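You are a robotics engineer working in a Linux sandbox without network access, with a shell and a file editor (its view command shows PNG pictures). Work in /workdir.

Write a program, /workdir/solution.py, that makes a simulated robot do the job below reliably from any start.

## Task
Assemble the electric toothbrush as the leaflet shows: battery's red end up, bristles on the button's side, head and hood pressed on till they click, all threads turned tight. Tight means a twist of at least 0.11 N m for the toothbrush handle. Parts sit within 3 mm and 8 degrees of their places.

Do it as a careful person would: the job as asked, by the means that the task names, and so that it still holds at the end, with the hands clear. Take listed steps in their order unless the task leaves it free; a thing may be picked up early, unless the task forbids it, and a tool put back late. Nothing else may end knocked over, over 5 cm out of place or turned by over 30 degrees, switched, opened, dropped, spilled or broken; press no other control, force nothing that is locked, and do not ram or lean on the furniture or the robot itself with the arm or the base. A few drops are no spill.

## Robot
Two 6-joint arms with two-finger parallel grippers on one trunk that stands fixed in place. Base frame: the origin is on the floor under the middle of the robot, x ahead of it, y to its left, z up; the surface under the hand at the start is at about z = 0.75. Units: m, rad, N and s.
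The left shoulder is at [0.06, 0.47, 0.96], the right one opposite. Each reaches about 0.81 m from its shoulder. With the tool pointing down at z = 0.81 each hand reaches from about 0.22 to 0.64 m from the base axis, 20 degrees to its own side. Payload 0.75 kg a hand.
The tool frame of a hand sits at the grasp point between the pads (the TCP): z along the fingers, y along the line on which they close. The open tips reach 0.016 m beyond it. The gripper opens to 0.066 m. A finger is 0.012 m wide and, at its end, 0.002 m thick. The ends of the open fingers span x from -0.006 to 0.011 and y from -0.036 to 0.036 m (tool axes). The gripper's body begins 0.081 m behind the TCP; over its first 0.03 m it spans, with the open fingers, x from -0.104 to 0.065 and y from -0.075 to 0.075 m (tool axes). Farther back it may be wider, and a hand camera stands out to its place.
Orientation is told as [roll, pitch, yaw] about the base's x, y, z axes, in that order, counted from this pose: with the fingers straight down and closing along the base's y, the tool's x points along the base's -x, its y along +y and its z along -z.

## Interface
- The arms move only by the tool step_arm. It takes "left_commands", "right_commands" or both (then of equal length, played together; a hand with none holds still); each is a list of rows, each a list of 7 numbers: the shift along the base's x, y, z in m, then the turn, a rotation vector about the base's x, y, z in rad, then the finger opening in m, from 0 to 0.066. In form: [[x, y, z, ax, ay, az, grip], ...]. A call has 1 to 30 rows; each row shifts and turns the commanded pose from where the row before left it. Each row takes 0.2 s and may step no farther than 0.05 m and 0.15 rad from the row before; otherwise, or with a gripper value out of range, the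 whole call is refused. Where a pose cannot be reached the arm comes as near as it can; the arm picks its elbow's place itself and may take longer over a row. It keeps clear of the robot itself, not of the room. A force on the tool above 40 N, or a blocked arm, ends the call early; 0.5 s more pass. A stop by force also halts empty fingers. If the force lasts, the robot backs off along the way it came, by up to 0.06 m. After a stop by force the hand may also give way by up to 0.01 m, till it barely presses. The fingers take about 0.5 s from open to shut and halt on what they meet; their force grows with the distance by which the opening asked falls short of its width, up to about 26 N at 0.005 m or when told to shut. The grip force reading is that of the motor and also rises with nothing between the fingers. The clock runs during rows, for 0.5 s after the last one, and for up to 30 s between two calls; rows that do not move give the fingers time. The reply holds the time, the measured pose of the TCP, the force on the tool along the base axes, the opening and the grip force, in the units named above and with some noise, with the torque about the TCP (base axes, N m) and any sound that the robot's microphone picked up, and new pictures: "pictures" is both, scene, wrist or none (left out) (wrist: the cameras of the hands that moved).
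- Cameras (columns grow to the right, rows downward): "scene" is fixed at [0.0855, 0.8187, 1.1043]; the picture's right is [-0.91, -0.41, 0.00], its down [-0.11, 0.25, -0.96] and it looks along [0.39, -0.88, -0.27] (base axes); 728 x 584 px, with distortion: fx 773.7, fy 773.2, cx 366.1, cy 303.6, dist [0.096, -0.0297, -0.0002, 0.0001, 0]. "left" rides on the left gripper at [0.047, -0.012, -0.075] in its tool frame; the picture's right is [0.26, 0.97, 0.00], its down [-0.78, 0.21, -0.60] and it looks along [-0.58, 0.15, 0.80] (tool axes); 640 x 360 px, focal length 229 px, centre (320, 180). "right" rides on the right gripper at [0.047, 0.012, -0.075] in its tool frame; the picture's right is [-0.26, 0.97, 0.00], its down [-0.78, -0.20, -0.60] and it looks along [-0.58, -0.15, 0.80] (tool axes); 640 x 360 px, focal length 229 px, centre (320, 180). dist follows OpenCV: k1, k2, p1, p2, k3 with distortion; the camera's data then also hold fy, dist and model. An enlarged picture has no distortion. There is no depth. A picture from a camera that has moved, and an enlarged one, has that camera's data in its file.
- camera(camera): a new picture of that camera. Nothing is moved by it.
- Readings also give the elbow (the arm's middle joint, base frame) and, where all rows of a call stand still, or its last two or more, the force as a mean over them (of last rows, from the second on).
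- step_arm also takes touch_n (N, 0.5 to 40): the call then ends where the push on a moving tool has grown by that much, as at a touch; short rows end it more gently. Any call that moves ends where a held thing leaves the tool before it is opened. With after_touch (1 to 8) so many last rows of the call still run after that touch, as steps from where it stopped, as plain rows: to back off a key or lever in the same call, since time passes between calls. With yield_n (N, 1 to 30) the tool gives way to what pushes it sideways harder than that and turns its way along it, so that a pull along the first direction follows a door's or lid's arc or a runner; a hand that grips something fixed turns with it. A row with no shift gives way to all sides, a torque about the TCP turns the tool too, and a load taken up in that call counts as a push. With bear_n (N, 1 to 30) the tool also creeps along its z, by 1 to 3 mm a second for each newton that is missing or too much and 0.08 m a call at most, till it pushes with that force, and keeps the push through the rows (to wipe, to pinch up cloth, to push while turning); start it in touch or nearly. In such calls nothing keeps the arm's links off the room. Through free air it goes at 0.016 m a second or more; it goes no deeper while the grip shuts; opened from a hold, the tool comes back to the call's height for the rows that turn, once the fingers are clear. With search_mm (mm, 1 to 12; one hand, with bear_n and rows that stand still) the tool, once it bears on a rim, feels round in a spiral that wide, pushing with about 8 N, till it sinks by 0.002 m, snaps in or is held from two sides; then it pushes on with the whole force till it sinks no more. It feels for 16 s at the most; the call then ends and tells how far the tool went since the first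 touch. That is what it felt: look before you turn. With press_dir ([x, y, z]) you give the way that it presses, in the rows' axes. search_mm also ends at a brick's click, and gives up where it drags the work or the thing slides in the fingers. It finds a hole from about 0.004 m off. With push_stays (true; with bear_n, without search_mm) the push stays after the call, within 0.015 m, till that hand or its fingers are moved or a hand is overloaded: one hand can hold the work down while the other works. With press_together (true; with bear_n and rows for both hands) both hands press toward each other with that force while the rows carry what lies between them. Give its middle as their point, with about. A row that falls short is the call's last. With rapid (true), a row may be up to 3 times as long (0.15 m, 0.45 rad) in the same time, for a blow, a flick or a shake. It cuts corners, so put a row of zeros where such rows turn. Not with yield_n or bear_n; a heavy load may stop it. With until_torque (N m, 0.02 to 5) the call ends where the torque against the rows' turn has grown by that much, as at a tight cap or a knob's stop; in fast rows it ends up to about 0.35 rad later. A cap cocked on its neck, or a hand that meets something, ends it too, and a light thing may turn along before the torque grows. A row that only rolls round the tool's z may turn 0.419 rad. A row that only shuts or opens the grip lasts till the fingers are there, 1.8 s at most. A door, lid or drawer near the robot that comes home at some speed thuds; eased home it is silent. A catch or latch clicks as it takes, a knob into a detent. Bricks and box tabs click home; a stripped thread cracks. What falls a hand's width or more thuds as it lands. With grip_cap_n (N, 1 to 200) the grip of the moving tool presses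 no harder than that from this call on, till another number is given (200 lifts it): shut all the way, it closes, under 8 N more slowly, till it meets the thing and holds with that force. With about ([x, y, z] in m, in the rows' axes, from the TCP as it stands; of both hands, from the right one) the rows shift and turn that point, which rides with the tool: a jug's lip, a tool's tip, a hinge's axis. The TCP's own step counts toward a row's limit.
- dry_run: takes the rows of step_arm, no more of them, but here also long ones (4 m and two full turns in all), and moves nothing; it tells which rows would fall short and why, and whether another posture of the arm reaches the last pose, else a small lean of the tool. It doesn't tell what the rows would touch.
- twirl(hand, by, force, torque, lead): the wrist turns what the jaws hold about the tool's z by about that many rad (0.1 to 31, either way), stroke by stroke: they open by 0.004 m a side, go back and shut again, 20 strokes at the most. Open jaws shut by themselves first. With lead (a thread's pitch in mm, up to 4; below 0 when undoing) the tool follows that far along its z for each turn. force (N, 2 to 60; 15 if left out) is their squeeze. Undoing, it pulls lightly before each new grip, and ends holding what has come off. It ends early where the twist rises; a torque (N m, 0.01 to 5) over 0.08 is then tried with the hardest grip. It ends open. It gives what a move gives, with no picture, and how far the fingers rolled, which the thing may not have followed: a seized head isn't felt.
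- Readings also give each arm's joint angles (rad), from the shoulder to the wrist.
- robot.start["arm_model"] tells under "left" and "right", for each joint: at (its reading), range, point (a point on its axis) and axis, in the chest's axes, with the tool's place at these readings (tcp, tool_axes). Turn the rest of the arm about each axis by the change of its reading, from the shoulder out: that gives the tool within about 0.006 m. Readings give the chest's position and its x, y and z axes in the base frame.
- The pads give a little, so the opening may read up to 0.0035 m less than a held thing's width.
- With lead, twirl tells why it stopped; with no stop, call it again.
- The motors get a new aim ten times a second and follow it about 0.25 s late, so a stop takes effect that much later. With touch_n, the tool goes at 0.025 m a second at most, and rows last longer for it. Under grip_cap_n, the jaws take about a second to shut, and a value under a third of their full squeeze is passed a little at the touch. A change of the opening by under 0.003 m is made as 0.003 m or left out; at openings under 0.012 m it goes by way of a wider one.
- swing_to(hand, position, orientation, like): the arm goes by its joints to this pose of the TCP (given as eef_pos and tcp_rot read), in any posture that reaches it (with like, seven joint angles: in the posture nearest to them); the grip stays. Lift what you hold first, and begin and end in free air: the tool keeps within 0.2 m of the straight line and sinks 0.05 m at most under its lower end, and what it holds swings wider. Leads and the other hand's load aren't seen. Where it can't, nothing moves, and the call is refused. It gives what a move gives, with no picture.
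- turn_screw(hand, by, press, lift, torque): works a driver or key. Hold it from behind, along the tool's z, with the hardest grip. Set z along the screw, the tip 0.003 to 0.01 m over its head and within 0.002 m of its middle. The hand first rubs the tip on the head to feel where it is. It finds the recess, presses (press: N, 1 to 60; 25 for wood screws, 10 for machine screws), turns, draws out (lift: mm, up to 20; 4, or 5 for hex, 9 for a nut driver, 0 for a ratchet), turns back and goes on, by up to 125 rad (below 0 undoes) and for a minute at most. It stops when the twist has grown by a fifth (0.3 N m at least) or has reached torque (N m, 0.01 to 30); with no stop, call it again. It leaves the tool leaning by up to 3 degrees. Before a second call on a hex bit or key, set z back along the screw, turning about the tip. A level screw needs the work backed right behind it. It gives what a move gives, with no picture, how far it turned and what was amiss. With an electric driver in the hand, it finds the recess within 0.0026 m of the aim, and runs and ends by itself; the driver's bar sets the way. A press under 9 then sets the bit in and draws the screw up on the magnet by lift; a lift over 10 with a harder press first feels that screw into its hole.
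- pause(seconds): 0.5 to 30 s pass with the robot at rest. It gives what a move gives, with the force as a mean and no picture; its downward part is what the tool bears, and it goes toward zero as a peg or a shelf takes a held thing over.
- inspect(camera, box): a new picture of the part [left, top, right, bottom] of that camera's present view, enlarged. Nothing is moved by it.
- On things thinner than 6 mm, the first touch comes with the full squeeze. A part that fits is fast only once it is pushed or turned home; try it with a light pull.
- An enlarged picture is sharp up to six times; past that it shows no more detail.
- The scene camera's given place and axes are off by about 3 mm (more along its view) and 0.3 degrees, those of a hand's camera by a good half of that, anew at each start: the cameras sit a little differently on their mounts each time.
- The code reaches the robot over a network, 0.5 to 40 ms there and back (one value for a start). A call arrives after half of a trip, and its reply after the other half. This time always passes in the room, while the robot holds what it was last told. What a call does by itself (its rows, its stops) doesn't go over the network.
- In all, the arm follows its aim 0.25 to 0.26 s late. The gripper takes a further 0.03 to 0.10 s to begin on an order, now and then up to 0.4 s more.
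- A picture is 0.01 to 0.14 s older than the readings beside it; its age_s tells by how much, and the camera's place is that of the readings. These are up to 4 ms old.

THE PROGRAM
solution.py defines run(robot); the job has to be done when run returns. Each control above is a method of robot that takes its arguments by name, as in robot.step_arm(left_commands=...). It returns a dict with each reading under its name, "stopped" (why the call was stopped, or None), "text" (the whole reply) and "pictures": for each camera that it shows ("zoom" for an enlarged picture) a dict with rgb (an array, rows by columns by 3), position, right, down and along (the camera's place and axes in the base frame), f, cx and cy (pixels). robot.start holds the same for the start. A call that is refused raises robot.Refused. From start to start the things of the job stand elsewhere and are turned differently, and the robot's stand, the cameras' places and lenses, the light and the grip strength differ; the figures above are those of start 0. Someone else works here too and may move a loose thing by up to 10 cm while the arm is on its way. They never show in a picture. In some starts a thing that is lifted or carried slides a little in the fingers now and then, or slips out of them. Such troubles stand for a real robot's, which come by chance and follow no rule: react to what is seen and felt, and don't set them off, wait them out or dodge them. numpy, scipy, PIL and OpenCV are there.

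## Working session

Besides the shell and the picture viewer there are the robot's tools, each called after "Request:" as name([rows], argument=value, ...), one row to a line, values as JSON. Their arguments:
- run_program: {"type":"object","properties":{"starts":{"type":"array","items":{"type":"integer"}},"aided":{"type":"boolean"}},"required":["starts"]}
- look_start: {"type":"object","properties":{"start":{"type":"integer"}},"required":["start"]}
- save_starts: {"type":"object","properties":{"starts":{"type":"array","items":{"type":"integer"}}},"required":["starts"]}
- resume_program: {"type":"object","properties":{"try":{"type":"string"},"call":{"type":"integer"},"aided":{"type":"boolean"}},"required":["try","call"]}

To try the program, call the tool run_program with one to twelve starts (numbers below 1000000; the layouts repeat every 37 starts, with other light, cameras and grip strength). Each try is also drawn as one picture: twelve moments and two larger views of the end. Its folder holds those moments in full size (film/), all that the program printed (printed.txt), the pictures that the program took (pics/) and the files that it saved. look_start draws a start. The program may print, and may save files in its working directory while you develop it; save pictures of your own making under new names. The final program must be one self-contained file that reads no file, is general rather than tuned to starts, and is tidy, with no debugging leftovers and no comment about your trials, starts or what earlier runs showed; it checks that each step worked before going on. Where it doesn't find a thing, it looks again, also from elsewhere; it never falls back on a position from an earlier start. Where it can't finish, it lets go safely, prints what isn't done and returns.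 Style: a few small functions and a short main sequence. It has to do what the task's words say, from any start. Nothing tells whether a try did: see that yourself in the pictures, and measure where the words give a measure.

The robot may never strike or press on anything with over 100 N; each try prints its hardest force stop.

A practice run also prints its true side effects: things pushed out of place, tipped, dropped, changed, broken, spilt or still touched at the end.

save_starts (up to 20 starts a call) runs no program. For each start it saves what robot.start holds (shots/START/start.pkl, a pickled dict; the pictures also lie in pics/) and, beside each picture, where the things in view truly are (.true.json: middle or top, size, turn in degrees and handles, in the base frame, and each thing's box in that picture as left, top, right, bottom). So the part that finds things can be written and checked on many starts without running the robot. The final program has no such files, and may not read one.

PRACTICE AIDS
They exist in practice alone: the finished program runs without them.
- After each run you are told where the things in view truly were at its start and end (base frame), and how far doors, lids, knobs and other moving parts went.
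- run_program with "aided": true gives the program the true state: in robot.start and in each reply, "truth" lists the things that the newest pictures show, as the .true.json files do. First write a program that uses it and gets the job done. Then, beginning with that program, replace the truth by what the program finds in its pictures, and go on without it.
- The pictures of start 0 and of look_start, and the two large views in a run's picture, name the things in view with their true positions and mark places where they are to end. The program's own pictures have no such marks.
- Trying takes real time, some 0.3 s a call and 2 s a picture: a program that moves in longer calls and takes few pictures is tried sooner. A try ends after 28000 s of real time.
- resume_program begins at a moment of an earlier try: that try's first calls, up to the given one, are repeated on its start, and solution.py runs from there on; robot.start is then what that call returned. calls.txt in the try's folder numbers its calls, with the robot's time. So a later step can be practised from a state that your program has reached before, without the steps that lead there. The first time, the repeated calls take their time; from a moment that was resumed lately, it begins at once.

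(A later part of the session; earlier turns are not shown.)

```bash
cd /workdir; cat src/g_find.py src/h_survey.py src/i_parts.py src/j_grips.py
```

```text
# ----------------------------------------------------------- finding things

TEAL, WOOD, ORANGE, RED = (0.64, -0.3, 0.01), (0.81, 0.11, 0.15), (0.65, 0.28, 0.21), (0.65, 0.38, 0.04)
PINE, BLACK = (0.55, -0.17, 0), (0.48, 0.01, 0.02)
WHITE, IVORY, GLASS = (1, 0.01, 0.03), (0.88, 0.04, 0.05), (0.89, -0.04, 0.03)
# Where a thing has which tone: a point (mm), how far out from it toward the eye, and the tone.
SWATCHES = {
    "leaflet": [((x, -94 + up / 2, 3 + up * 0.866), 0, tone) for x, up, tone in (
        (-165, 165, TEAL), (-135, 165, TEAL), (-150, 190, TEAL), (109, 63, PINE), (191, 63, PINE), (150, 22, PINE),
        (150, 104, PINE), (-180, 50, WHITE), (-80, 50, WHITE), (20, 160, WHITE), (120, 220, WHITE))],
    "battery board": [((x, y, 8), 0, WOOD) for x in (-55, 0, 55) for y in (-25, 25)],
    "head board": [((x, y, 8), 0, WOOD) for x in (-80, -25, 25, 80) for y in (-25, 25)],
    "foot": [((0, 0, z), 15.5, TEAL) for z in (8, 16)],
    "battery": [((0, 0, 8), 7, BLACK), ((0, 0, 24), 7, BLACK), ((0, 0, 41), 7, RED), ((0, 0, 45), 7, RED)],
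    "handle": [((0, 0, z), 13, WHITE) for z in (10, 35, 68)],
    "ring": [((0, 0, z), 8, ORANGE) for z in (3, 6)],
    "head": [((0, 0, 8), 6, IVORY), ((0, 0, 20), 4, IVORY), ((0, -3, 55), 3, (0.78, -0.07, -0.04))],
    "hood": [((0, 0, z), 12, GLASS) for z in (12, 42, 72)],
}
HOMES = {"battery": ("battery board", (-35, 0, 8)), "handle": ("battery board", (35, 0, 8)),
         "ring": ("head board", (-60, 0, 16)), "head": ("head board", (0, 0, 8)), "hood": ("head board", (60, 0, 8))}


def likeness(views, name, poses):
    """How well the pictures' colours suit the thing at each pose, from 0 to 1."""
    total = count = 0
    for view in views:
        for point, radius, tone in SWATCHES[name]:
            point = place(poses, np.array(point) * MM)
            point = point + radius * MM * unit(across(view.T[:3, 3] - point, poses[:, :3, 2]))
            u, v, seen = view.pixels(view.project(point))
            total = total + seen * np.exp(-0.5 * norm((view.tone[v, u] - tone) / (0.22, 0.09, 0.07)) ** 2)
            count = count + seen
    return total / (count + 0.5)


def ground(bench, points):
    """The points set down on the desk, or on the board that is there."""
    planks = [bench.group([name]).solids[0] for name in LANDMARKS[1:] if name in bench.at]
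    flat = points * (1, 1, 0) + Z * DESK
    return flat + Z * 8 * MM * (distance(planks, flat + Z * 7 * MM) < MM)[..., None]


def home(bench, name):
    board, point = HOMES[name]
    return bench.at[board] @ pose(np.array(point) * MM)


def standing(bench, name, points):
    if name == "leaflet":
        return pose(points[:, None], spin(Z, np.arange(-114, -65, 3) * DEG)).reshape(-1, 4, 4)
    if name in LANDMARKS:
        return pose(points[:, None], spin(Z, np.arange(0, 360, 6) * DEG)).reshape(-1, 4, 4)
    return pose(ground(bench, points))


def lying(bench, name, points):
    shape = SHAPES[name]
    half = heading(np.arange(0, 360, 10) * DEG) * shape.height / 2
    middle = ground(bench, points)[:, None]
    a, b = (ground(bench, middle + side * half) for side in (-1, 1))
    for end in (a, b):
        end[..., 2] = np.maximum(end[..., 2], middle[..., 2]) + shape.radius
    return along(a, b - a).reshape(-1, 4, 4)


def busy(views, points, radius):
    """How much edge the views show round each point."""
    total = count = 0
    for view in views:
        edges = view.edge_maps(6).max(0).astype(np.float32)
        u, v, seen = view.pixels(view.project(points))
        size = int(2 * radius * view.f / max(np.median(view.depth(points)), 0.1)) + 1
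        total, count = total + cv2.blur(edges, (size, size))[v, u] * seen, count + seen
    return total / (count + 0.5)


def best_of(poses, scores, count):
    return poses[np.argsort(-scores)[:count]]


def candidates(bench, name, views, points):
    """The likeliest poses of a thing over these points of the desk, each unlike those before."""
    shape, pale = bench.shapes[name], name in ("handle", "head", "hood")
    poses = standing(bench, name, points)
    if name in HOMES:
        lively = busy(views, ground(bench, points) + Z * shape.radius, 1.3 * shape.radius)
        poses = np.concatenate([poses, lying(bench, name, best_of(points, lively, 1800))])
    others = set(bench.at) - {name} - set(LANDMARKS[1:] * (name not in LANDMARKS))
    poses = poses[distance(bench.group(others).solids, spot(poses, min(shape.height / 2, 0.04))) > 4 * MM]
    poses = best_of(poses, likeness(views, name, poses), len(poses) // (3 if pale else 20) + 200)
    if name == "head":
        poses = best_of(poses, rate(views, shape, poses, 8), 1000)
        poses = spun(poses[:, None], np.arange(8) * np.pi / 4).reshape(-1, 4, 4)
    if name in HOMES and HOMES[name][0] in bench.at:
        yield home(bench, name)
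    poses = best_of(poses, rate(views, shape, poses, 8) * np.sqrt(likeness(views, name, poses)), 600)
    marks = [(0, 0, 0), (0, 0, shape.height), (shape.radius * (name in LANDMARKS), 0, 0)]
    while len(poses):
        yield poses[0]
        poses = poses[norm(place(poses, marks) - place(poses[0], marks)).max(1) > max(12 * MM, shape.radius / 4)]


def resting(bench, name, T, across_mm, tilt):
    """A guess for a thing that rests near a pose."""
    shape = bench.shapes[name]
    if T[2, 2] > 0.9:
        return Guess(T, spot(T), (across_mm, across_mm, 0.3, 0.1, 0.1, tilt), shape)
    return Guess(T, spot(T, shape.height / 2), (across_mm, across_mm, 3, tilt, tilt, tilt), shape)


def find(bench, name, views, points):
    """Scores from 0 to 1 with the poses at which the views may show a thing, the best first."""
    results = []
    for _, T in zip(range(10), candidates(bench, name, views, points)):
        body = resting(bench, name, T, 4, 2 if name in LANDMARKS else 6)
        support = hunt(views, body, 300, 1, 5)
        results.append((support * np.sqrt(likeness(views, name, body.T[None])[0]), body.T))
    return sorted(results, key=lambda result: -result[0])


# ------------------------------------------------------------ getting to know

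def take_bearings(bench, arm):
    """A wide view, which also teaches the arm its errors if the landmarks are found in it."""
    view = bench.picture(arm)
    landmarks = bench.group(LANDMARKS + ("foot",))
    body = Guess(pose(), view.about, (1e-3,) * 6, landmarks)
    if register(view, landmarks, pose(), 2500) > 0.25:
        adjust([view], [body], (2,))
        arm.sightings.append(view)
        arm.calibrate()
        arm.white = np.median([view.white for view in arm.sightings])
        return view


def scan(bench, arm, count):
    """Go to postures that differ and that show the most of the desk, and yield at each."""
    points = bench.area(0.03)
    interest = np.exp(-(norm(points - arm.shoulder) / 0.8) ** 6) * (1 + 3 * (points[:, 0] < bench.at["leaflet"][0, 3] - 0.09))
    visited = np.empty((0, 6))
    for _ in range(count):
        q, cost = bench.viewpoints(arm, points[interest > np.median(interest)], 0.26, 0.38)
        in_hand = place(inv(arm.model(q)), points)
        shown = arm.lens.pixels(arm.lens.project(in_hand))[2] * np.minimum(0.33 / norm(in_hand - arm.mount[:3, 3]), 1) ** 2
        gain = shown @ interest
        novelty = norm((q[:, None] - visited) * (2, 1, 1, 1, 1, 0.3)).min(1, initial=1.3)
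        best = np.argsort(0.5 * cost - 3 * gain / gain.max() - novelty)[:3]
        bench.travel_to_any(arm, q[best])
        interest, visited = interest * (1 - 0.7 * shown[best[0]]), np.vstack([visited, arm.q])
        yield


def grid(xs, ys, step):
    return np.mgrid[slice(*xs, step), slice(*ys, step), :1].reshape(3, -1).T + Z * DESK


def spot_landmarks(bench, views):
    """Note the leaflet, the boards and the foot where the views show them."""
    for name in ("leaflet", "head board", "battery board", "foot"):
        if name == "leaflet":
            points = grid((0.4, 0.85), (-0.35, 0.45), 0.011)
        else:
            points = bench.area(4 * MM if name == "foot" else 8 * MM)
        score, T = find(bench, name, views, points)[0]
        bench.at.pop(name, None)
        if score > 0.24:
            bench.at[name] = T
        elif name == "leaflet":
            return False
    return len(bench.at) > 2


def fit_together(bench, views):
    bodies = {name: resting(bench, name, T, 4, 1) for name, T in bench.at.items()}
    adjust(views, list(bodies.values()), (5, 4, 4, 3, 3, 2.5, 2, 2, 2))
    bench.at = {name: body.T for name, body in bodies.items()}


def survey(bench):
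    """Look the bench over from several places, which also calibrates both arms."""
    for posture in (None, PARKED):
        for arm in bench.arms * (posture is not None):
            bench.travel(arm, posture)
        views = [bench.picture()]
        if spot_landmarks(bench, views):
            break
    else:
        raise Mishap("the leaflet and the boards are not to be seen")
    fingertips = np.array([(10, 50, 16), (10, -50, 16), (-15, 0, -20)]) * MM
    for arm in bench.arms:
        known = False
        for _ in scan(bench, arm, 5):
            known = known or arm.find_fingers(bench.picture(arm, place(arm.T, fingertips)))
            views.append(take_bearings(bench, arm))
        bench.travel(arm, PARKED)
    views = [view for view in views[1:] if view] + [bench.picture()]
    fit_together(bench, views)
    spot_landmarks(bench, views)
    fit_together(bench, views)
    bench.scene_fix = views[-1].T @ inv(views[-1].told)
    for arm in bench.arms:
        arm.calibrate()
    return views


# ------------------------------------------------------ keeping track of parts

class Lost(Mishap):
    """A thing is not where it was thought to be."""


def end_for_end(shape, T):
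    return T @ pose(Z * shape.height, spin(X, np.pi))


def sight(bench, arm, name):
    """Fit a resting thing in an enlarged picture. Gives the view if it shows the thing clearly."""
    shape = bench.shapes[name]
    view = bench.picture(arm, envelope(shape, bench.at[name]))
    if view is None:
        return None
    body = resting(bench, name, bench.at[name], 3, 4)
    support, = match([view], [body])
    LOG('sight', name, view, [body], support)
    if support > 0.33 and likeness([view], name, body.T[None])[0] > 0.2:
        bench.at[name] = body.T
        return view


def examine(bench, name):
    """Look at a loose part from two sides to be sure of it, and of which end is which."""
    shape, views = bench.shapes[name], []
    arm = min(bench.arms, key=lambda arm: norm(arm.shoulder - spot(bench.at[name])) + 9 * bool(arm.load))
    for _ in range(4):
        T = bench.at[name]
        before = [view.T[:3, 3] - spot(T) for view in views]
        bench.watch(arm, envelope(shape, T), 0.16, 0.24, lambda d: 1.5 * norm(across(unit(d), T[:3, 2])) ** 2 + np.min(
            [angle(d, b) for b in before] + [0 * d[:, 0] + 0.8], 0) * 2, [name])
        view = sight(bench, arm, name)
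        if view is None and not views:
            return False
        views += [view] * bool(view)
        fits = []
        for U in (bench.at[name], end_for_end(shape, bench.at[name]))[:1 + (name == "hood")]:
            body = resting(bench, name, U, 2, 3)
            if U[2, 2] < -0.9:
                body.root = resting(bench, name, bench.at[name], 2, 3).root
            fits.append((np.mean([hunt([view], body, 1000) for view in views]), body))
        fits.sort(key=lambda fit: -fit[0])
        adjust(views, [fits[0][1]], (8, 6, 4, 3, 2, 2))
        bench.at[name] = fits[0][1].T
        LOG('examine', name, view, [fits[0][1]], [round(f[0],2) for f in fits])
        if name != "hood" or len(views) > 1 and fits[0][0] - fits[1][0] > 0.035:
            break
    return True


def search(bench, name, views):
    """Find a loose part in the views, and check the likeliest places closely."""
    tried = []
    bench.at.pop(name, None)
    for score, T in find(bench, name, views, bench.area(5 * MM)):
        middle = spot(T, SHAPES[name].height / 2)
        if score > 0.15 and len(tried) < 3 and all(norm(middle - point) > 0.03 for point in tried):
            tried.append(middle)
            bench.at[name] = T
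            if examine(bench, name):
                return True
            del bench.at[name]
    return False


# ------------------------------------------------- choosing grips and places

# In millimetres: where along a part it may be held, and its thickness there; how high above the desk it is let go and
# where it then sits; and, for each shoulder of the toothbrush that it must pass, a height above it and one past it.
Part = namedtuple("Part", "heights thickness release seat gates")
PARTS = {"foot": Part((30,), 21, 0, 0, ()),
         "battery": Part((41, 37), 14.2, 12, 6, ((45, 30),)),
         "handle": Part((30, 23, 70), 27.5, 29.5, 29, ((65, 50), (44, 32))),
         "ring": Part((4.5,), 16.5, 109, 107, ((141, 127), (122, 112.5))),
         "head": Part((20, 15), 11, 115, 115, ((141, 126),)),
         "hood": Part((30, 38, 22, 50, 64), 24, 100, 99, ((189, 172), (124, 104.5)))}
TILTS = np.array([-125, -90, -70, -55, -45, -30, 0, 20, 35, 45, 55, 62, 70, 80, 90, 105, 125]) * DEG
SPINS = np.arange(48) * np.pi / 24
STAND_OFF = 60 * MM
PAD = np.array([3, 0, 9]) * MM


def opening(name, spare=12):
    return (PARTS[name].thickness + spare) * MM


def grips(name):
    """The part's pose in the tool's frame for each way to hold it, and the cost of each at each spin round the part."""
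    shape, heights = SHAPES[name], PARTS[name].heights
    tilt, height, depth = (a.ravel() for a in np.meshgrid(TILTS, heights, (5, 9, 12)))
    holds = pose((3 * X + depth[:, None] * Z) * MM, spin(Y, np.pi + tilt)) @ pose(-Z * height[:, None] * MM)
    axis = place(holds, core(shape, 20))
    fits = (distance(shape.solids, place(inv(holds), HAND_BALLS[:, :3])) > HAND_BALLS[:, 3] + 3 * MM).all(1)
    fits &= ((axis[..., 2] > 22 * MM - STAND_OFF) | (np.abs(axis[..., 0]) > 30 * MM)).all(1)
    cost = np.abs(tilt - 40 * DEG) + (tilt < 0) + 0.06 * depth + 0.02 * np.abs(height - heights[0])
    cost = cost[:, None] + 0 * SPINS
    if name == "head":
        bristles = -spun(holds[:, None], -SPINS)[..., :3, 1]
        askew = angle(bristles, -holds[:, None, :3, 0])
        cost += np.where((np.abs(bristles[..., 1]) > 0.3) & (np.abs(tilt[:, None]) < 60 * DEG), np.inf, np.minimum(askew, 1.2))
    return holds[fits], cost[fits]


def effort(bench, arm, name, tools, rise):
    """What it costs to have the tool at each of these poses, to rise from there and to draw back."""
    shape, tools = tools.shape[:-2], tools.reshape(-1, 4, 4)
    q, cost = postures(arm, tools)
    back = -tools[:, :3, 2] * STAND_OFF
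    for shift, spare in ((0 * back, 0), (back / 3, 2 * MM), (back, 6 * MM), (0 * back + Z * rise, 2 * MM)):
        k = np.flatnonzero(cost < 8)
        if len(k):
            there = arm.reach(moved(tools[k], shift[k]), np.sign(q[k, 4]))
            room = bench.clearance(arm, there, opening(name), [name]) - spare
            cost[k] += 0.4 * awkwardness(there) + np.where(room > 0, 0.6 * np.exp(-np.abs(room) / (3 * MM)), np.inf)
            cost[k] += np.where(np.abs(there - q[k]).max(1) < 0.8, 0, np.inf)
    return np.where(cost < 8, cost, np.inf).reshape(shape)


def efforts(bench, name, T, rise=40 * MM):
    """The effort at a part's pose for each arm, each grip and each spin round the part."""
    tools = spun(T, SPINS) @ inv(grips(name)[0])[:, None]
    return np.array([effort(bench, arm, name, tools, rise) for arm in bench.arms])


def choose_grip(bench, name, take, put):
    """From the efforts at two places: the least cost, with its arm and the part's pose in that tool."""
    holds, liking = grips(name)
    cost = liking + take + (put if name == "head" else put.min(2, keepdims=True))
    a, h, s = np.unravel_index(cost.argmin(), cost.shape)
    return cost.min(), bench.arms[a], spun(holds[h], -SPINS[s])


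def goal_on_toothbrush(bench, name):
    """Where a part is let go, and how far above that it is brought."""
    part = PARTS[name]
    return bench.at["foot"] @ lift(part.release), (part.gates[0][0] + 22 - part.release) * MM


def free_points(bench, name):
    """Points that are surely on the desk, as they lie no farther out than the boards do, and the room round each."""
    frame = bench.at["leaflet"]
    corners = np.vstack([place(inv(frame) @ bench.at[board], bench.shapes[board].members[0][0].points)
                         for board in LANDMARKS[1:] if board in bench.at])
    points = bench.area(0.01)
    local = place(inv(frame), points)
    points = points[(local[:, 1] > corners[:, 1].min() + 20 * MM) & (np.abs(local[:, 0]) < np.abs(corners[:, 0]).max())]
    return points, distance(bench.group(set(bench.at) - {name}).solids, points + Z * 5 * MM)


def from_above(arm, points, height):
    """The posture with the fingers straight down at a height over each point (mm), and the wrist's roll at zero."""
    q = arm.reach(pose(points + Z * height * MM, TOOL_DOWN), 1)
    return q * (1, 1, 1, 1, 1, 0)


def screwing_effort(arm, points):
    return sum(awkwardness(from_above(arm, points, height)) for height in (105, 165))


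def choose_site(bench):
    """Where the foot should stand for the work, if it is not well enough where it is."""
    points, room = free_points(bench, "foot")
    here = spot(bench.at["foot"])
    points = np.vstack([here, points])
    room = np.r_[distance(bench.group(set(bench.at) - {"foot"}).solids, here + Z * 5 * MM), room]
    far = np.max([norm((points - arm.shoulder)[:, :2]) for arm in bench.arms], 0)
    cost = (np.min([screwing_effort(arm, points) for arm in bench.arms], 0) * 3 + 6 * np.maximum(far - 0.66, 0)
            + np.exp((35 * MM - room) / 0.01) + norm(points - here))
    best = 1 + np.where(room > 27 * MM, cost, np.inf)[1:].argmin()
    LOG('site', '', here=here, cost=cost[0], best=points[best], there=cost[best])
    return pose(points[best]) if cost[0] > cost[best] + 0.8 else None


def resting_places(bench, name):
    """Poses on the bare desk from which a part is likely to be taken more easily, the most promising first."""
    shape = SHAPES[name]
    points, room = free_points(bench, name)
    solids = bench.group(set(bench.at) - {name}).solids
    if name in ("ring", "head"):
        poses = pose(points, spin(Z, -np.pi / 2))
    else:
        axes = heading(np.array([130, 155, 180, 205, 230]) * DEG)
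        poses = along(points[:, None] + Z * shape.radius + axes * -shape.height / 2, axes).reshape(-1, 4, 4)
        poses = poses[norm(spot(poses, shape.height)[:, None, :2] - points[:, :2]).min(1) < 0.015]
    axis = place(poses, core(shape))
    room = distance(solids, axis * (1, 1, 0) + Z * (DESK + 5 * MM)).min(1) - shape.radius
    far = np.sort([norm(axis[:, 3] - arm.shoulder) for arm in bench.arms], 0)
    cost = np.exp((20 * MM - room) / 0.01) + 8 * np.maximum(far[0] - 0.52, 0) + 3 * far[1]
    cost += np.exp((0.07 - norm((axis[:, 3] - spot(bench.at["foot"]))[:, :2])) / 0.025)
    poses = poses[room > 4 * MM][np.argsort(cost[room > 4 * MM])]
    while len(poses):
        yield poses[0]
        poses = poses[norm(place(poses, core(shape, 2)) - place(poses[0], core(shape, 2))).max(1) > 0.045]


def choose_stopover(bench, name, take, put=None):
    """The best place at which to set a part down on its way: the cost of the harder leg, the pose, the arm and the hold."""
    best = np.inf, None, None, None
    for count, T in zip(range(12), resting_places(bench, name)):
        between = efforts(bench, name, T)
        first, arm, hold = choose_grip(bench, name, take, between)
        cost = first - 1.5 if put is None else max(first - 1.5, choose_grip(bench, name, between, put)[0])
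        if cost < best[0]:
            best = cost, T, arm, hold
        if best[0] < 2.2 + 0.4 * count:
            break
    return best
```

```bash
cd /workdir; cat old/i_parts_v1.py dev/dbg.py; cat dev/b.sh dev/x.sh dev/p.sh dev/show.sh
```

```text
# ------------------------------------------------------ keeping track of parts

class Lost(Mishap):
    """A thing is not where it was thought to be."""


def end_for_end(shape, T):
    return T @ pose(Z * shape.height, spin(X, np.pi))


def sight(bench, arm, name):
    """Fit a resting thing in an enlarged picture. Gives the view if it shows the thing clearly."""
    shape = bench.shapes[name]
    view = bench.picture(arm, envelope(shape, bench.at[name]))
    if view is None:
        return None
    body = resting(bench, name, bench.at[name], 3, 4)
    support, = match([view], [body])
    LOG('sight', name, view, [body], support)
    if support > 0.33 and likeness([view], name, body.T[None])[0] > 0.2:
        bench.at[name] = body.T
        return view


def examine(bench, name):
    """Look at a loose part from two sides to be sure of it, and of which end is which."""
    shape, views = bench.shapes[name], []
    arm = min(bench.arms, key=lambda arm: norm(arm.shoulder - spot(bench.at[name])) + 9 * bool(arm.load))
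    for _ in range(4):
        T = bench.at[name]
        before = [view.T[:3, 3] - spot(T) for view in views]
        bench.watch(arm, envelope(shape, T), 0.16, 0.24, lambda d: 1.5 * norm(across(unit(d), T[:3, 2])) ** 2 + np.min(
            [angle(d, b) for b in before] + [0 * d[:, 0] + 0.8], 0) * 2, [name])
        view = sight(bench, arm, name)
        if view is None and not views:
            return False
        views += [view] * bool(view)
        fits = []
        for U in (bench.at[name], end_for_end(shape, bench.at[name]))[:1 + (name == "hood")]:
            body = resting(bench, name, U, 2, 3)
            if U[2, 2] < -0.9:
                body.root = resting(bench, name, bench.at[name], 2, 3).root
            fits.append((np.mean([hunt([view], body, 1000) for view in views]), body))
        fits.sort(key=lambda fit: -fit[0])
        adjust(views, [fits[0][1]], (8, 6, 4, 3, 2, 2))
        bench.at[name] = fits[0][1].T
        LOG('examine', name, view, [fits[0][1]], [round(f[0],2) for f in fits])
        if name != "hood" or len(views) > 1 and fits[0][0] - fits[1][0] > 0.035:
            break
    return True


def search(bench, name, views):
    """Find a loose part in the views, and check the likeliest places closely."""
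    tried = []
    bench.at.pop(name, None)
    for score, T in find(bench, name, views, bench.area(5 * MM)):
        middle = spot(T, SHAPES[name].height / 2)
        if score > 0.15 and len(tried) < 3 and all(norm(middle - point) > 0.03 for point in tried):
            tried.append(middle)
            bench.at[name] = T
            if examine(bench, name):
                return True
            del bench.at[name]
    return False


# ------------------------------------------------------------ choosing a grip

# The heights at which a part may be held, its thickness there, and the height of its seat above the desk (mm).
PARTS = {"foot": ((30,), 21, 0), "battery": ((41, 37), 14.2, 6), "handle": ((30, 23, 70), 27.5, 24),
         "ring": ((4.5,), 16.5, 107), "head": ((20, 15), 10, 115), "hood": ((48, 36, 64), 24, 99)}
SPINS = np.arange(48) * np.pi / 24
STAND_OFF = 45 * MM


def opening(name):
    return (PARTS[name][1] + 12) * MM


def grips(name):
    """The part's pose in the tool's frame for each way to hold it, and their costs."""
    tilt, height, depth = (a.ravel() for a in np.meshgrid(np.array([-90, -70, -55, -45, -30, 0, 20, 35, 45, 55, 62, 70, 80, 90]) * DEG,
                                                          PARTS[name][0], (5, 9, 12)))
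    holds = pose((3 * X + depth[:, None] * Z) * MM, spin(Y, np.pi + tilt)) @ pose(-Z * height[:, None] * MM)
    cost = np.abs(tilt - 45 * DEG) + (tilt < 0) + 0.06 * depth + 0.015 * np.abs(height - PARTS[name][0][0])
    fits = distance(SHAPES[name].solids, place(inv(holds), HAND_BALLS[:, :3])) > HAND_BALLS[:, 3] + 3 * MM
    return holds[fits.all(1)], cost[fits.all(1)]


def effort(bench, arm, name, parts, holds, rise):
    """What it costs to have the tool at each part pose with each hold, to rise from there and to draw back."""
    tools = parts @ inv(holds)
    shape, tools = tools.shape[:-2], tools.reshape(-1, 4, 4)
    q, cost = postures(arm, tools)
    back = -tools[:, :3, 2]
    for shift, spare in ((0 * back, 0), (back * STAND_OFF / 2, 2 * MM), (back * STAND_OFF, 6 * MM), (0 * back + Z * rise, 2 * MM)):
        k = np.flatnonzero(cost < 8)
        if len(k):
            there = arm.reach(moved(tools[k], shift[k]), np.sign(q[k, 4]))
            room = bench.clearance(arm, there, opening(name), [name]) - spare
            cost[k] += 0.4 * awkwardness(there) + np.where(room > 0, 0.6 * np.exp(-room / (3 * MM)), np.inf)
            cost[k] += np.where(np.abs(there - q[k]).max(1) < 0.8, 0, np.inf)
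    return np.where(cost < 8, cost, np.inf).reshape(shape)


def efforts(bench, arm, name, T, rise=45 * MM):
    """The effort at a part's pose for every grip (rows) and every spin round the part (columns)."""
    return effort(bench, arm, name, spun(T, SPINS), grips(name)[0][:, None], rise)


def seat(bench, name):
    return bench.at["foot"] @ lift(PARTS[name][2])


def headroom(bench, name):
    """How far above its seat a part is brought."""
    return bench.shapes["foot"].height - PARTS[name][2] * MM + 30 * MM


def choose_grip(bench, name, goal, rise):
    """The arm, and the part's pose in its tool, that best take a part to a goal; and the cost."""
    holds, liking = grips(name)
    best = np.inf, None, None
    for arm in bench.arms:
        take, put = efforts(bench, arm, name, bench.at[name]), efforts(bench, arm, name, goal, rise)
        cost = liking[:, None] + take + (put if name == "head" else put.min(1, keepdims=True))
        h, s = np.unravel_index(cost.argmin(), cost.shape)
        if cost[h, s] < best[0]:
            best = cost[h, s], arm, spun(holds[h], -SPINS[s])
    return best


# ---------------------------------------------------------- taking and placing

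def grip_point(arm):
    """Where the held part's axis passes between the pads, in the tool's frame."""
    return spot(arm.hold, ((3 * X + 9 * Z) * MM - spot(arm.hold)) @ arm.hold[:3, 2])


def pick(bench, arm, name, hold):
    def grasp():
        T = bench.at[name]
        return T @ inv(hold)

    planned = bench.at[name]
    arm.fingers(opening(name))
    bench.travel(arm, postures(arm, grasp() @ lift(-STAND_OFF / MM))[0])
    view = sight(bench, arm, name)
    if view is None:
        raise Lost(name)
    arm.trust(view)
    arm.hold = hold
    T, point = grasp(), grip_point(arm)
    way = T[:3, 2]
    arm.approach(T, point, way, 2.2 * MM)
    LOG('grasp', name, miss=arm.miss(T, point) * 1e3, turn=offset(T, arm.T, point)[3:] / DEG)
    arm.fingers(0)
    LOG('gap', name, gap=arm.gap * 1e3, force=arm.reply[arm.side + '_grasp_force'])
    if not -5 < arm.gap / MM - PARTS[name][1] < 4:
        raise Lost(name)
    arm.hold, arm.load = inv(arm.T) @ bench.at.pop(name), name
    arm.advance(moved(arm.T, Z * 8 * MM), point, Z, 4 * MM, give=25 * MM)
    arm.advance(moved(arm.T, Z * 32 * MM), point, Z, 8 * MM, give=25 * MM)


def held(arm, slide):
    """A guess for the part in the hand, which may have slid by some millimetres."""
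    T = arm.T @ arm.hold
    side = unit(across(arm.T[:3, 1], T[:3, 2]))
    axes = np.stack([np.cross(side, T[:3, 2]), side, T[:3, 2]], 1)
    return Guess(T, place(arm.T, grip_point(arm)), (slide, 0.7, slide, 1, 1.5 * slide, 1), SHAPES[arm.load], axes)


def check_load(bench, arm):
    """See how the part lies in the fingers."""
    view = bench.picture(arm, envelope(SHAPES[arm.load], arm.T @ arm.hold))
    for slide in (1.5, 5):
        body = held(arm, slide)
        support = hunt([view], body, 1000 * int(slide + 1), 5, 8)
        LOG('load', arm.load, view, [body], support, change=offset(body.T, body.expected, body.about) * np.repeat([1e3, 1 / DEG], 3))
        if support > 0.4:
            break
    if support > 0.3:
        arm.hold = inv(arm.T) @ body.T


def measure(bench, arm):
    """See, with both hands' cameras, how the held part stands to the toothbrush."""
    stack = bench.shapes["foot"]
    part, base = held(arm, 1.5), resting(bench, "foot", bench.at["foot"], 2, 0.1)
    low = min(spot(part.T)[2] - DESK, stack.height) - 35 * MM
    region = np.vstack([envelope(part.shape, part.T, high=50 * MM), envelope(stack, base.T, low)])
    views = [bench.picture(a, region) for a in (arm, bench.other(arm))]
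    supports = match(views, [part, base])
    arm.trust(views[0])
    change = offset(inv(arm.T) @ part.T, arm.hold, grip_point(arm)) * np.repeat([1e3, 1 / DEG], 3)
    arm.hold, bench.at["foot"] = inv(arm.T) @ part.T, base.T
    for view in views:
        LOG('measure', arm.load, view, [part, base], supports, **({} if view is views[0] else dict(change=change, off=(spot(part.T) - spot(base.T)) * 1e3, tilt=part.T[:2, 2] / DEG)))
    return supports


def upright_at(arm, T):
    """The tool's pose, near its present one, that has the held part at T; round parts may be spun."""
    now = arm.T @ arm.hold
    if arm.load == "head":
        return T @ inv(arm.hold)
    return pose(spot(T), arc(now[:3, 2], T[:3, 2]) @ now[:3, :3]) @ inv(arm.hold)


def carry(bench, arm, goal, rise):
    """Bring the held part over its goal."""
    parts = spun(goal, SPINS[:1 if arm.load == "head" else None])
    cost = effort(bench, arm, arm.load, parts, arm.hold, rise)
    if np.isinf(cost.min()):
        raise Mishap(f"the {arm.load} cannot be put in its place as it is held")
    return postures(arm, moved(parts[cost.argmin()], Z * rise) @ inv(arm.hold))[0]


def over_axis(bench, arm, height):
    """The tool's pose that has the held part upright on the toothbrush's axis, this high above the desk (mm)."""
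    return upright_at(arm, bench.at["foot"] @ lift(height))


def tip_height(arm):
    return (spot(arm.T @ arm.hold)[2] - DESK) / MM


def hover(bench, arm, height):
    """Bring the held part's lower end down to this height on the toothbrush's axis, by sight."""
    for _ in range(4):
        supports = measure(bench, arm)
        if min(supports) < 0.2:
            raise Lost("foot" if supports[1] < supports[0] else arm.load)
        T, tip = over_axis(bench, arm, height), spot(arm.hold)
        miss, tilt = arm.miss(T, tip), norm(offset(T, arm.T, tip)[3:])
        if norm(miss[:2]) < 2 * MM and abs(miss[2]) < 4 * MM and tilt < 1.5 * DEG:
            return
        arm.approach(T, tip, -Z, 2 * MM)


def sink(bench, arm, height, give=9 * MM):
    """Lower the held part along the toothbrush's axis. Gives the height that its end gets to."""
    arm.advance(over_axis(bench, arm, height), spot(arm.hold), -Z, 3 * MM, give=give)
    return tip_height(arm)


def raise_to(bench, arm, height):
    arm.advance(over_axis(bench, arm, height), spot(arm.hold), Z, 4 * MM, give=30 * MM)


def thread_on(bench, arm, top):
    """Get the held part's lower end past the toothbrush's top."""
    for _ in range(5):
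        hover(bench, arm, top + 9)
        if sink(bench, arm, top - 7) < top - 4.5:
            return
        raise_to(bench, arm, top + 9)
    raise Mishap(f"the {arm.load} does not go on")


def add_to_toothbrush(bench, name, T=None):
    stack = bench.shapes["foot"]
    T = lift(PARTS[name][2]) if T is None else T
    members = getattr(stack, "members", [(stack, pose())]) + [(SHAPES[name], T)]
    bench.shapes["foot"] = Group(members, max(stack.height, T[2, 3] + SHAPES[name].height) / MM, stack.radius / MM)


def let_go(bench, arm):
    name, arm.load = arm.load, None
    arm.fingers(opening(name))
    arm.shift(-arm.T[:3, 2] * STAND_OFF)


def bring(bench, arm):
    """Carry the held part over the toothbrush, with the other hand's camera watching from the side."""
    name, top = arm.load, bench.shapes["foot"].height
    bench.travel(arm, carry(bench, arm, seat(bench, name), headroom(bench, name)))
    own = across(place(arm.T, arm.mount[:3, 3]) - spot(bench.at["foot"]), Z)
    region = envelope(SHAPES[name], bench.at["foot"] @ pose(Z * (top - 20 * MM)), high=70 * MM)
    bench.watch(bench.other(arm), region, 0.2, 0.33, lambda d: 3 * np.abs(np.cross(unit(own), unit(d))[:, 2]) - 4 * norm(d), ["foot"])
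    check_load(bench, arm)
import pickle, glob, json, sys, time
np.set_printoptions(precision=3, suppress=True, linewidth=200)
def bright(rgb): return np.clip((rgb[:,:,::-1]/max(np.percentile(rgb,98),20))**.75*255,0,255).astype('uint8').copy()
def overlay(view,items,zoom=1,im=None,r=12):
    im=bright(view.rgb) if im is None else im
    im[view.free==0,0]=90
    if zoom!=1: im=cv2.resize(im,None,fx=zoom,fy=zoom,interpolation=cv2.INTER_CUBIC)
    for shape,T in items:
        _,uv,n,seen=(a[0] for a in trace(view,shape,T[None]))
        if seen.sum()==0: continue
        miss,clear=view.nearest_edges(uv[seen],n[seen],2.5)
        for p,m,c in zip(uv[seen],miss,clear):
            cv2.circle(im,tuple(np.round(((p+.5)*zoom-.5)*16).astype(int).tolist()),r,(0,255,0) if c>.25 and abs(m)<1.5 else (0,0,255),-1,cv2.LINE_AA,4)
    return im
def tile(ims,cols,path,size=None):
    if size: ims=[cv2.resize(i,None,fx=min(size[0]/i.shape[1],size[1]/i.shape[0]),fy=min(size[0]/i.shape[1],size[1]/i.shape[0]),interpolation=cv2.INTER_AREA) for i in ims]
    H=max(i.shape[0] for i in ims); W=max(i.shape[1] for i in ims)
    ims=[np.pad(i,((0,H-i.shape[0]),(0,W-i.shape[1]),(0,0))) for i in ims]; ims+=[ims[0]*0]*(-len(ims)%cols)
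    cv2.imwrite(path,np.vstack([np.hstack(ims[i:i+cols]) for i in range(0,len(ims),cols)]))
NAMES={'toothbrush leaflet':'leaflet','battery board':'battery board','brush head board':'head board','toothbrush foot':'foot','toothbrush battery':'battery','toothbrush handle':'handle','colour ring':'ring','brush head':'head','toothbrush hood':'hood'}
def truth(s):
    th={}
    for c in ('scene','left','right'):
        for t in json.load(open(f'/workdir/shots/{s%37}/pics/000_{c}.true.json'))['things']: 
            if t['name'] in NAMES: th[NAMES[t['name']]]=t
    return th
def tpose(t): return pose([*t['centre'][:2],t['centre'][2]-t['size'][2]/2],turn(Z*t['yaw']*DEG))
read=lambda r,h: pose(r[h+'_eef_pos'],Rotation.from_euler('xyz',r[h+'_tcp_rot']).as_matrix()@TOOL_DOWN)
def freeze(v): return {k:x for k,x in v.__dict__.items() if k not in('tone','maps','unclaimed')}
def thaw(d):
    T=d['T']; v=View(dict(rgb=d['rgb'],f=d['f'],cx=d['centre'][0]+.5,cy=d['centre'][1]+.5,position=T[:3,3],right=T[:3,0],down=T[:3,1],along=T[:3,2]),d.get('white'))
    v.__dict__.update({k:x for k,x in d.items() if k not in('grain',)}); return v
def grid_near(c,r,s): return grid((c[0]-r,c[0]+r),(c[1]-r,c[1]+r),s)
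class Counted:
    def __init__(s,robot): s.r=robot; s.n=0; s.Refused=robot.Refused; s.start=robot.start
    def __getattr__(s,k):
        f=getattr(s.r,k)
        def g(**a):
            s.n+=1; s.last=f(**a); return s.last
        return g
View.__getstate__=freeze
View.__setstate__=lambda s,d: s.__dict__.update(thaw(d).__dict__)
import copyreg, traceback
def _pk(o): return dict(o.__dict__)
def keep(bench,tag):
    r=bench.robot; d=dict(members=[(next(k for k in SHAPES if SHAPES[k] is m),T) for m,T in getattr(bench.shapes['foot'],'members',[])[1:]],at=bench.at,scene_fix=bench.scene_fix,n=r.n,more={k:v for k,v in bench.__dict__.items() if k not in('robot','arms','shapes','at','scene_fix','fixed','dbg')},
        arms=[{k:(v if k!='sightings' else [dict(T=x.T,reading=x.reading,q=x.q,certainty=x.certainty,white=getattr(x,'white',150)) for x in v]) for k,v in a.__dict__.items() if k not in('robot','lens','reply')}|{'lens':freeze(a.lens)} for a in bench.arms])
    pickle.dump(d,open(f'keep_{tag}.pkl','wb')); print(f'[{tag} @{r.n}]')
def restore(robot,path):
    import types
    d=pickle.load(open(path,'rb')); b=Bench.__new__(Bench); b.robot=robot; b.shapes=dict(SHAPES); b.at=d['at']; b.scene_fix=d['scene_fix']; b.fixed=list(STAND); b.arms=[]; b.__dict__.update(d['more']); robot.n=d['n']
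    for x in d['arms']:
        a=Arm.__new__(Arm); a.white=160; a.__dict__.update(x); a.robot=robot; a.lens=thaw(x['lens']); a.sightings=[types.SimpleNamespace(**s) for s in x['sightings']]; a.note(robot.start); b.arms.append(a)
    for n,T in d.get('members',[]): add_to_toothbrush(b,n,T)
    return b
def guarded(f):
    def run(robot):
        try: f(Counted(robot))
        except Exception as e: print('EXC',repr(e)[:300],[(t.name,t.lineno) for t in traceback.extract_tb(e.__traceback__)[-5:]])
    return run
def save_views(path,views,extra=None): pickle.dump(([freeze(v) for v in views],extra),open(path,'wb'))
def load_views(path):
    V,x=pickle.load(open(path,'rb')); return [thaw(v) for v in V],x
PICS=[]; QUIET=set()
def LOG(tag,name,view=None,bodies=(),value=None,**kw):
    f=lambda v: np.round(np.array(v,float),2 if np.abs(v).max()<1.001 else 1).tolist()
    if view is not None:
        n=len(PICS); PICS.append(1)
        im=overlay(view,[(b.shape,b.T) for b in bodies],r=14); cv2.putText(im,f'{n} {tag} {name}',(5,20),0,.7,(0,255,255),2); cv2.imwrite(f'v{n:03d}.jpg',im)
        pickle.dump((freeze(view),[(b.T,b.expected) for b in bodies]),open(f'v{n:03d}.pkl','wb'))
    open('log.txt','a').write(' '.join([str(len(PICS)-1) if view is not None else '-',tag,name]+([str(f(value))] if value is not None else [])+[f'{k}={f(v)}'.replace(' ','') for k,v in kw.items()])+'\n')

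_adv=Arm.advance
def _advance(s,T,point,way,*a,**k):
    L=[]; f=s.shift
    def sh(*x,**y):
        f(*x,**y); m=s.miss(T,point)*1e3; L.append(f'{m@way:.1f}/{norm(across(m,way)):.1f}')
    s.shift=sh
    try: return _adv(s,T,point,way,*a,**k)
    finally: del s.shift; open('log.txt','a').write('   adv '+' '.join(L)+'\n')
Arm.advance=_advance
_act=Arm.act
def _act2(s,control,aim,**k):
    try: return _act(s,control,aim,**k)
    finally:
        x={a:b for a,b in s.reply.items() if not a.startswith(('left','right','chest','time_s','text','pictures','truth')) and b}
        if x: open('log.txt','a').write(f'   !{s.robot.n} {control} {x}\n')
Arm.act=_act2
def peek(bench,arm,tag,low=0,high=.2):
    st=bench.shapes['foot']; v=bench.picture(arm,place(bench.at['foot'],np.array([(x,y,z) for x in(-.02,.02) for y in(-.02,.02) for z in(low,high)])))
    LOG(tag,'',v,[])
def true_now(bench,*names):
    r=bench.robot.camera(camera='scene'); open('log.txt','a').write('   truth '+str([(NAMES[t['name']],t['centre'],t['yaw'],t['tilt']) for t in r['truth'] if NAMES.get(t['name']) in names])+'\n')

def say(*a): open('log.txt','a').write('   '+' '.join(str(x) for x in a)+'\n')
def which(robot): return min(range(37),key=lambda s: sum(norm(np.array(t['centre'])-truth(s).get(NAMES[t['name']],t)['centre']) for t in robot.start.get('truth',[]) if t['name'] in NAMES and 'board' in t['name'] or 'leaflet' in t['name']))
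def tail(r): return r['text'].split('chest axes')[-1][62:500].replace('\n',' ')
def resume(robot):
    import os
    q=np.r_[tuple(np.delete(robot.start[s+'_joint angles'],2) for s in('left','right'))]; best=[]
    for f in sorted(glob.glob('/workdir/runs/*/keep_*.pkl'),key=os.path.getmtime,reverse=True)[:60]:
        d=pickle.load(open(f,'rb'))
        best.append((np.abs(np.r_[d['arms'][0]['q'],d['arms'][1]['q']]-q).sum()+len(best)*1e-6,f))
    e,f=min(best); print('from',f[14:],round(e,3)); return restore(robot,f)
#!/bin/bash
cd /workdir; cat src/[a-y]_*.py dev/dbg.py "$@" > solution.py; python3 -m pyflakes solution.py 2>/dev/null | grep -v "imported but\|redefinition" | head; python3 -c "import ast;ast.parse(open('solution.py').read())"
#!/bin/bash
# run a dev script on top of the library
cd /workdir; cat src/[a-y]_*.py dev/dbg.py "$1" > tmp/_x.py; shift; python3 tmp/_x.py "$@"
#!/bin/bash
cd /workdir; cat src/[a-y]_*.py dev/dbg.py "$1" > tmp/_x.py; shift; export OMP_NUM_THREADS=1 OPENBLAS_NUM_THREADS=1
(python3 tmp/_x.py 0 "$@" > tmp/o0 2>&1 & python3 tmp/_x.py 1 "$@" > tmp/o1 2>&1; wait); cat tmp/o0 tmp/o1
#!/bin/bash
# show.sh run cols n1 n2 ... : tile logged views
cd /workdir; python3 - "$@" <<'EOF2'
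import sys,cv2,glob,numpy as np
run=glob.glob('runs/'+sys.argv[1]+'*')[0]; cols=int(sys.argv[2]); ns=[int(a) for a in sys.argv[3:]]
fs=[f'{run}/v{n:03d}.jpg' for n in ns] if ns else sorted(glob.glob(run+'/v*.jpg'))
W=min(1500//cols,728); ims=[cv2.imread(f) for f in fs]; ims=[cv2.resize(i,(W,W*9//16),interpolation=cv2.INTER_AREA) for i in ims]; ims+=[ims[0]*0]*(-len(ims)%cols)
cv2.imwrite('tmp/a.png',np.vstack([np.hstack(ims[i:i+cols]) for i in range(0,len(ims),cols)]))
EOF2
```

```bash
cd /workdir; for f in e10 e11 e12 e13 t3; do echo "--- $f"; cat dev/$f.py; done; ls runs | tail -20; ls shots | head -50
```

```text
--- e10
def fetch(bench,name):
    cost,arm,hold=choose_grip(bench,name,seat(bench,name),headroom(bench,name)); say('grip',name,arm and arm.side,round(cost,2),arm and round(angle(hold[:3,2],-Z)/DEG))
    pick(bench,arm,name,hold); bring(bench,arm); return arm
def main(robot):
    bench=resume(robot)
    arm=fetch(bench,'battery'); thread_on(bench,arm,36); say('sunk',sink(bench,arm,12)); let_go(bench,arm); add_to_toothbrush(bench,'battery'); true_now(bench,'foot','battery'); keep(bench,'battery')
    arm=fetch(bench,'handle'); keep(bench,'brought'); thread_on(bench,arm,56); say('sunk',sink(bench,arm,42)); measure(bench,arm);  say('sunk',sink(bench,arm,29.5)); true_now(bench,'foot','handle'); keep(bench,'down')
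    let_go(bench,arm); add_to_toothbrush(bench,'handle',lift(29)); true_now(bench,'foot','handle'); keep(bench,'handle')
run=guarded(main)
--- e11
def state(bench,arm,tag=''):
    r=arm.reply; s=arm.side; t={NAMES.get(x['name']):x for x in bench.robot.camera(camera='scene')['truth']}
    f=lambda n: [round(c*1e3) for c in t[n]['centre']]+[int(t[n]['yaw']),t[n]['tilt']] if n in t else None
    say(tag,'q5',round(arm.q[5],2),'z',round((arm.T[2,3]-DESK)*1e3,1),'xy',(arm.T[:2,3]*1e3).round(1),'F',r[s+'_force'],'Mz',r[s+'_moment'][2],f('foot'),f('handle'))
def top(bench,arm,height,roll):
    T=pose(spot(bench.at['foot'],height*MM),TOOL_DOWN); q=arm.reach(T,1); return spun(T,arm.mirror*(roll*arm.mirror-q[5]))
K=np.array([150,220,220,60,130,20.])
def main(robot):
    bench=resume(robot); arm=bench.arms[1]; data=[]
    def aimq(): return arm.solve(arm.aim,1)
    def go(q,n=3): arm.follow(arm.tool(np.linspace(aimq(),q,n+1)[1:])); data.append((aimq(),arm.solve(arm.reading,1),arm.reply['right_force'],arm.reply['right_moment']))
    for stroke in range(5):
        arm.fingers(0); q0=aimq(); d=arm.jacobian(arm.q).T@np.r_[0,0,-1,0,0,0]/K; F=15 if stroke<2 else 25
        if stroke in(0,2):
            for f in np.arange(5,F+1,5): go(q0+d*f); state(bench,arm,f'push{f}')
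        else: go(q0+d*F)
        for k in range(1,5):
            go(q0+d*F+np.eye(6)[5]*k*1.1,8); state(bench,arm,'turn')
        go(q0+np.eye(6)[5]*4.4); arm.fingers(.038); go(q0,30); state(bench,arm,'back'); keep(bench,f's{stroke}')
        pickle.dump(data,open('data.pkl','wb'))
run=guarded(main)
--- e12
def fetch(bench,name,goal=None):
    cost,arm,hold=choose_grip(bench,name,seat(bench,name) if goal is None else goal,headroom(bench,name)); say('grip',name,arm and arm.side,round(cost,2),arm and round(angle(hold[:3,2],-Z)/DEG))
    pick(bench,arm,name,hold); bring(bench,arm); return arm
def push(bench,arm,forces):
    base=arm.aimed(); tip=spot(arm.hold); s=arm.side; data=[]; T0=arm.T
    for f in forces:
        arm.follow([arm.tool(arm.bear(base,f,tip))]*3); r=arm.reply
        say('f',f,'tip',((spot(arm.T@arm.hold)-spot(bench.at['foot']))*1e3).round(1),'rot',(offset(arm.T,T0,tip)[3:]/DEG).round(1),'F',r[s+'_force'],'gap',arm.gap,'dq',((arm.aimed()-arm.solve(arm.reading,np.sign(arm.q[4])))*1e3).round())
        data.append((arm.aimed(),arm.solve(arm.reading,np.sign(arm.q[4])),r[s+'_force'],r[s+'_moment'],s)); pickle.dump(data,open(f'data_{arm.load}.pkl','wb'))
        if f==max(forces): measure(bench,arm); true_now(bench,'foot',arm.load)
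def main(robot):
    bench=resume(robot)
    arm=fetch(bench,'hood'); keep(bench,'brought'); thread_on(bench,arm,179); say('sunk',sink(bench,arm,150)); measure(bench,arm); say('sunk',sink(bench,arm,122)); measure(bench,arm); keep(bench,'mid'); say('sunk',sink(bench,arm,99,6*MM)); measure(bench,arm); keep(bench,'down')
    push(bench,arm,[3,6,9,12,15,8,0])
    let_go(bench,arm); add_to_toothbrush(bench,'hood'); true_now(bench,'foot','hood'); sight(bench,bench.other(arm),'foot'); keep(bench,'hood')
run=guarded(main)
--- e13
def main(robot):
    bench=resume(robot); arm=bench.arms[1]
    def tell(tag,q): print(tag,((arm.solve(arm.reading,np.sign(arm.q[4]))-q)*1e3).round(0))
    a=np.array([.6,.0,1.9,0,.3,0]); b=np.array([.6,.0,1.9,0,-.3,0]); c=np.array([.7,.2,1.6,.1,.9,.3])
    for k in range(2):
        arm.flip_wrist(a); tell('swing a',a); arm.follow([arm.aim]*2); tell('still',a)
        arm.sweep(np.linspace(a,c,100)); tell('sweep c',c)
        arm.sweep(np.linspace(c,a,100)); tell('sweep a',a)
        arm.flip_wrist(b); tell('swing b',b); arm.follow([arm.aim]*2); tell('still',b)
        d=b+(0,.1,-.1,0,-.5,0); arm.sweep(np.linspace(b,d,100)); tell('sweep d',d); arm.sweep(np.linspace(d,b,100)); tell('sweep b',b)
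    print(arm.reply['text'][-300:])
run=guarded(main)
--- t3
class R:
    Refused=KeyError
LOG=lambda *a,**k: None
def tp(n,t,flip):
    if t['tilt']<20: return tpose(t)
    h=SHAPES[n].height; ax=heading((t['yaw']+90+180*flip)*DEG)*np.sin(t['tilt']*DEG)+Z*np.cos(t['tilt']*DEG)
    return along(np.array(t['centre'])-ax*h/2,ax)
for s in range(int(sys.argv[1]),37,2):
    r=R(); r.start=pickle.load(open(f'shots/{s}/start.pkl','rb')); b=Bench(r); th=truth(s); b.fixed=list(STAND); t0=time.time()
    for a in b.arms: a.q=PARKED
    b.at={n:tp(n,t,0) for n,t in th.items()}; L=b.at['leaflet']; b.at['leaflet']=pose((*L[:2,3],DESK),L[:3,:3])
    out=f'{s:2d}'; site=choose_site(b)
    if site is not None:
        c,arm,hold=choose_grip(b,'foot',efforts(b,'foot',b.at['foot']),efforts(b,'foot',site)); out+=f' foot{c:.1f}->{spot(site)[:2].round(2)}'; b.at['foot']=site
    out+=f" top{min(screwing_effort(a,spot(b.at['foot'])) for a in b.arms):.2f}"
    for n in ('battery','handle','ring','head','hood'):
        if n=='head': b.at['foot']=pose(spot(b.at['foot']),spin(Z,-np.pi/2))
        if n in th:
            put=efforts(b,n,*goal_on_toothbrush(b,n)); out+=' |'
            for flip in range(1+(th[n]['tilt']>20)):
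                b.at[n]=tp(n,th[n],flip); take=efforts(b,n,b.at[n]); c,arm,hold=choose_grip(b,n,take,put)
                out+=f' {c:.1f}{arm.side[0]}{np.degrees(np.arctan2(-hold[0,2],-hold[2,2])):.0f}' if c<9 else ' X'
                if c>4: out+=f'({choose_stopover(b,n,take,put)[0]:.1f})' if take.min()<9 else '(NOTAKE)'
            del b.at[n]
        else: out+=' | -'
        st=b.shapes['foot']; T=lift(24 if n=='handle' else PARTS[n].seat); b.shapes['foot']=Group(getattr(st,'members',[(st,pose())])+[(SHAPES[n],T)],max(st.height,T[2,3]+SHAPES[n].height)/MM,17.45)
    print(out,f'{time.time()-t0:.0f}s',flush=True)
019_start49
020_start49
021_start49
022_start49
023_start49
024_start37
025_start37
026_start42
027_start42
028_start42
029_start42
030_start42
031_start42
032_start42
033_start49
034_start42
035_start42
036_start42
037_start42
038_start42
0
1
10
11
12
13
14
15
16
17
18
19
2
20
21
22
23
24
25
26
27
28
29
3
30
31
32
33
34
35
36
4
5
6
7
8
9
```

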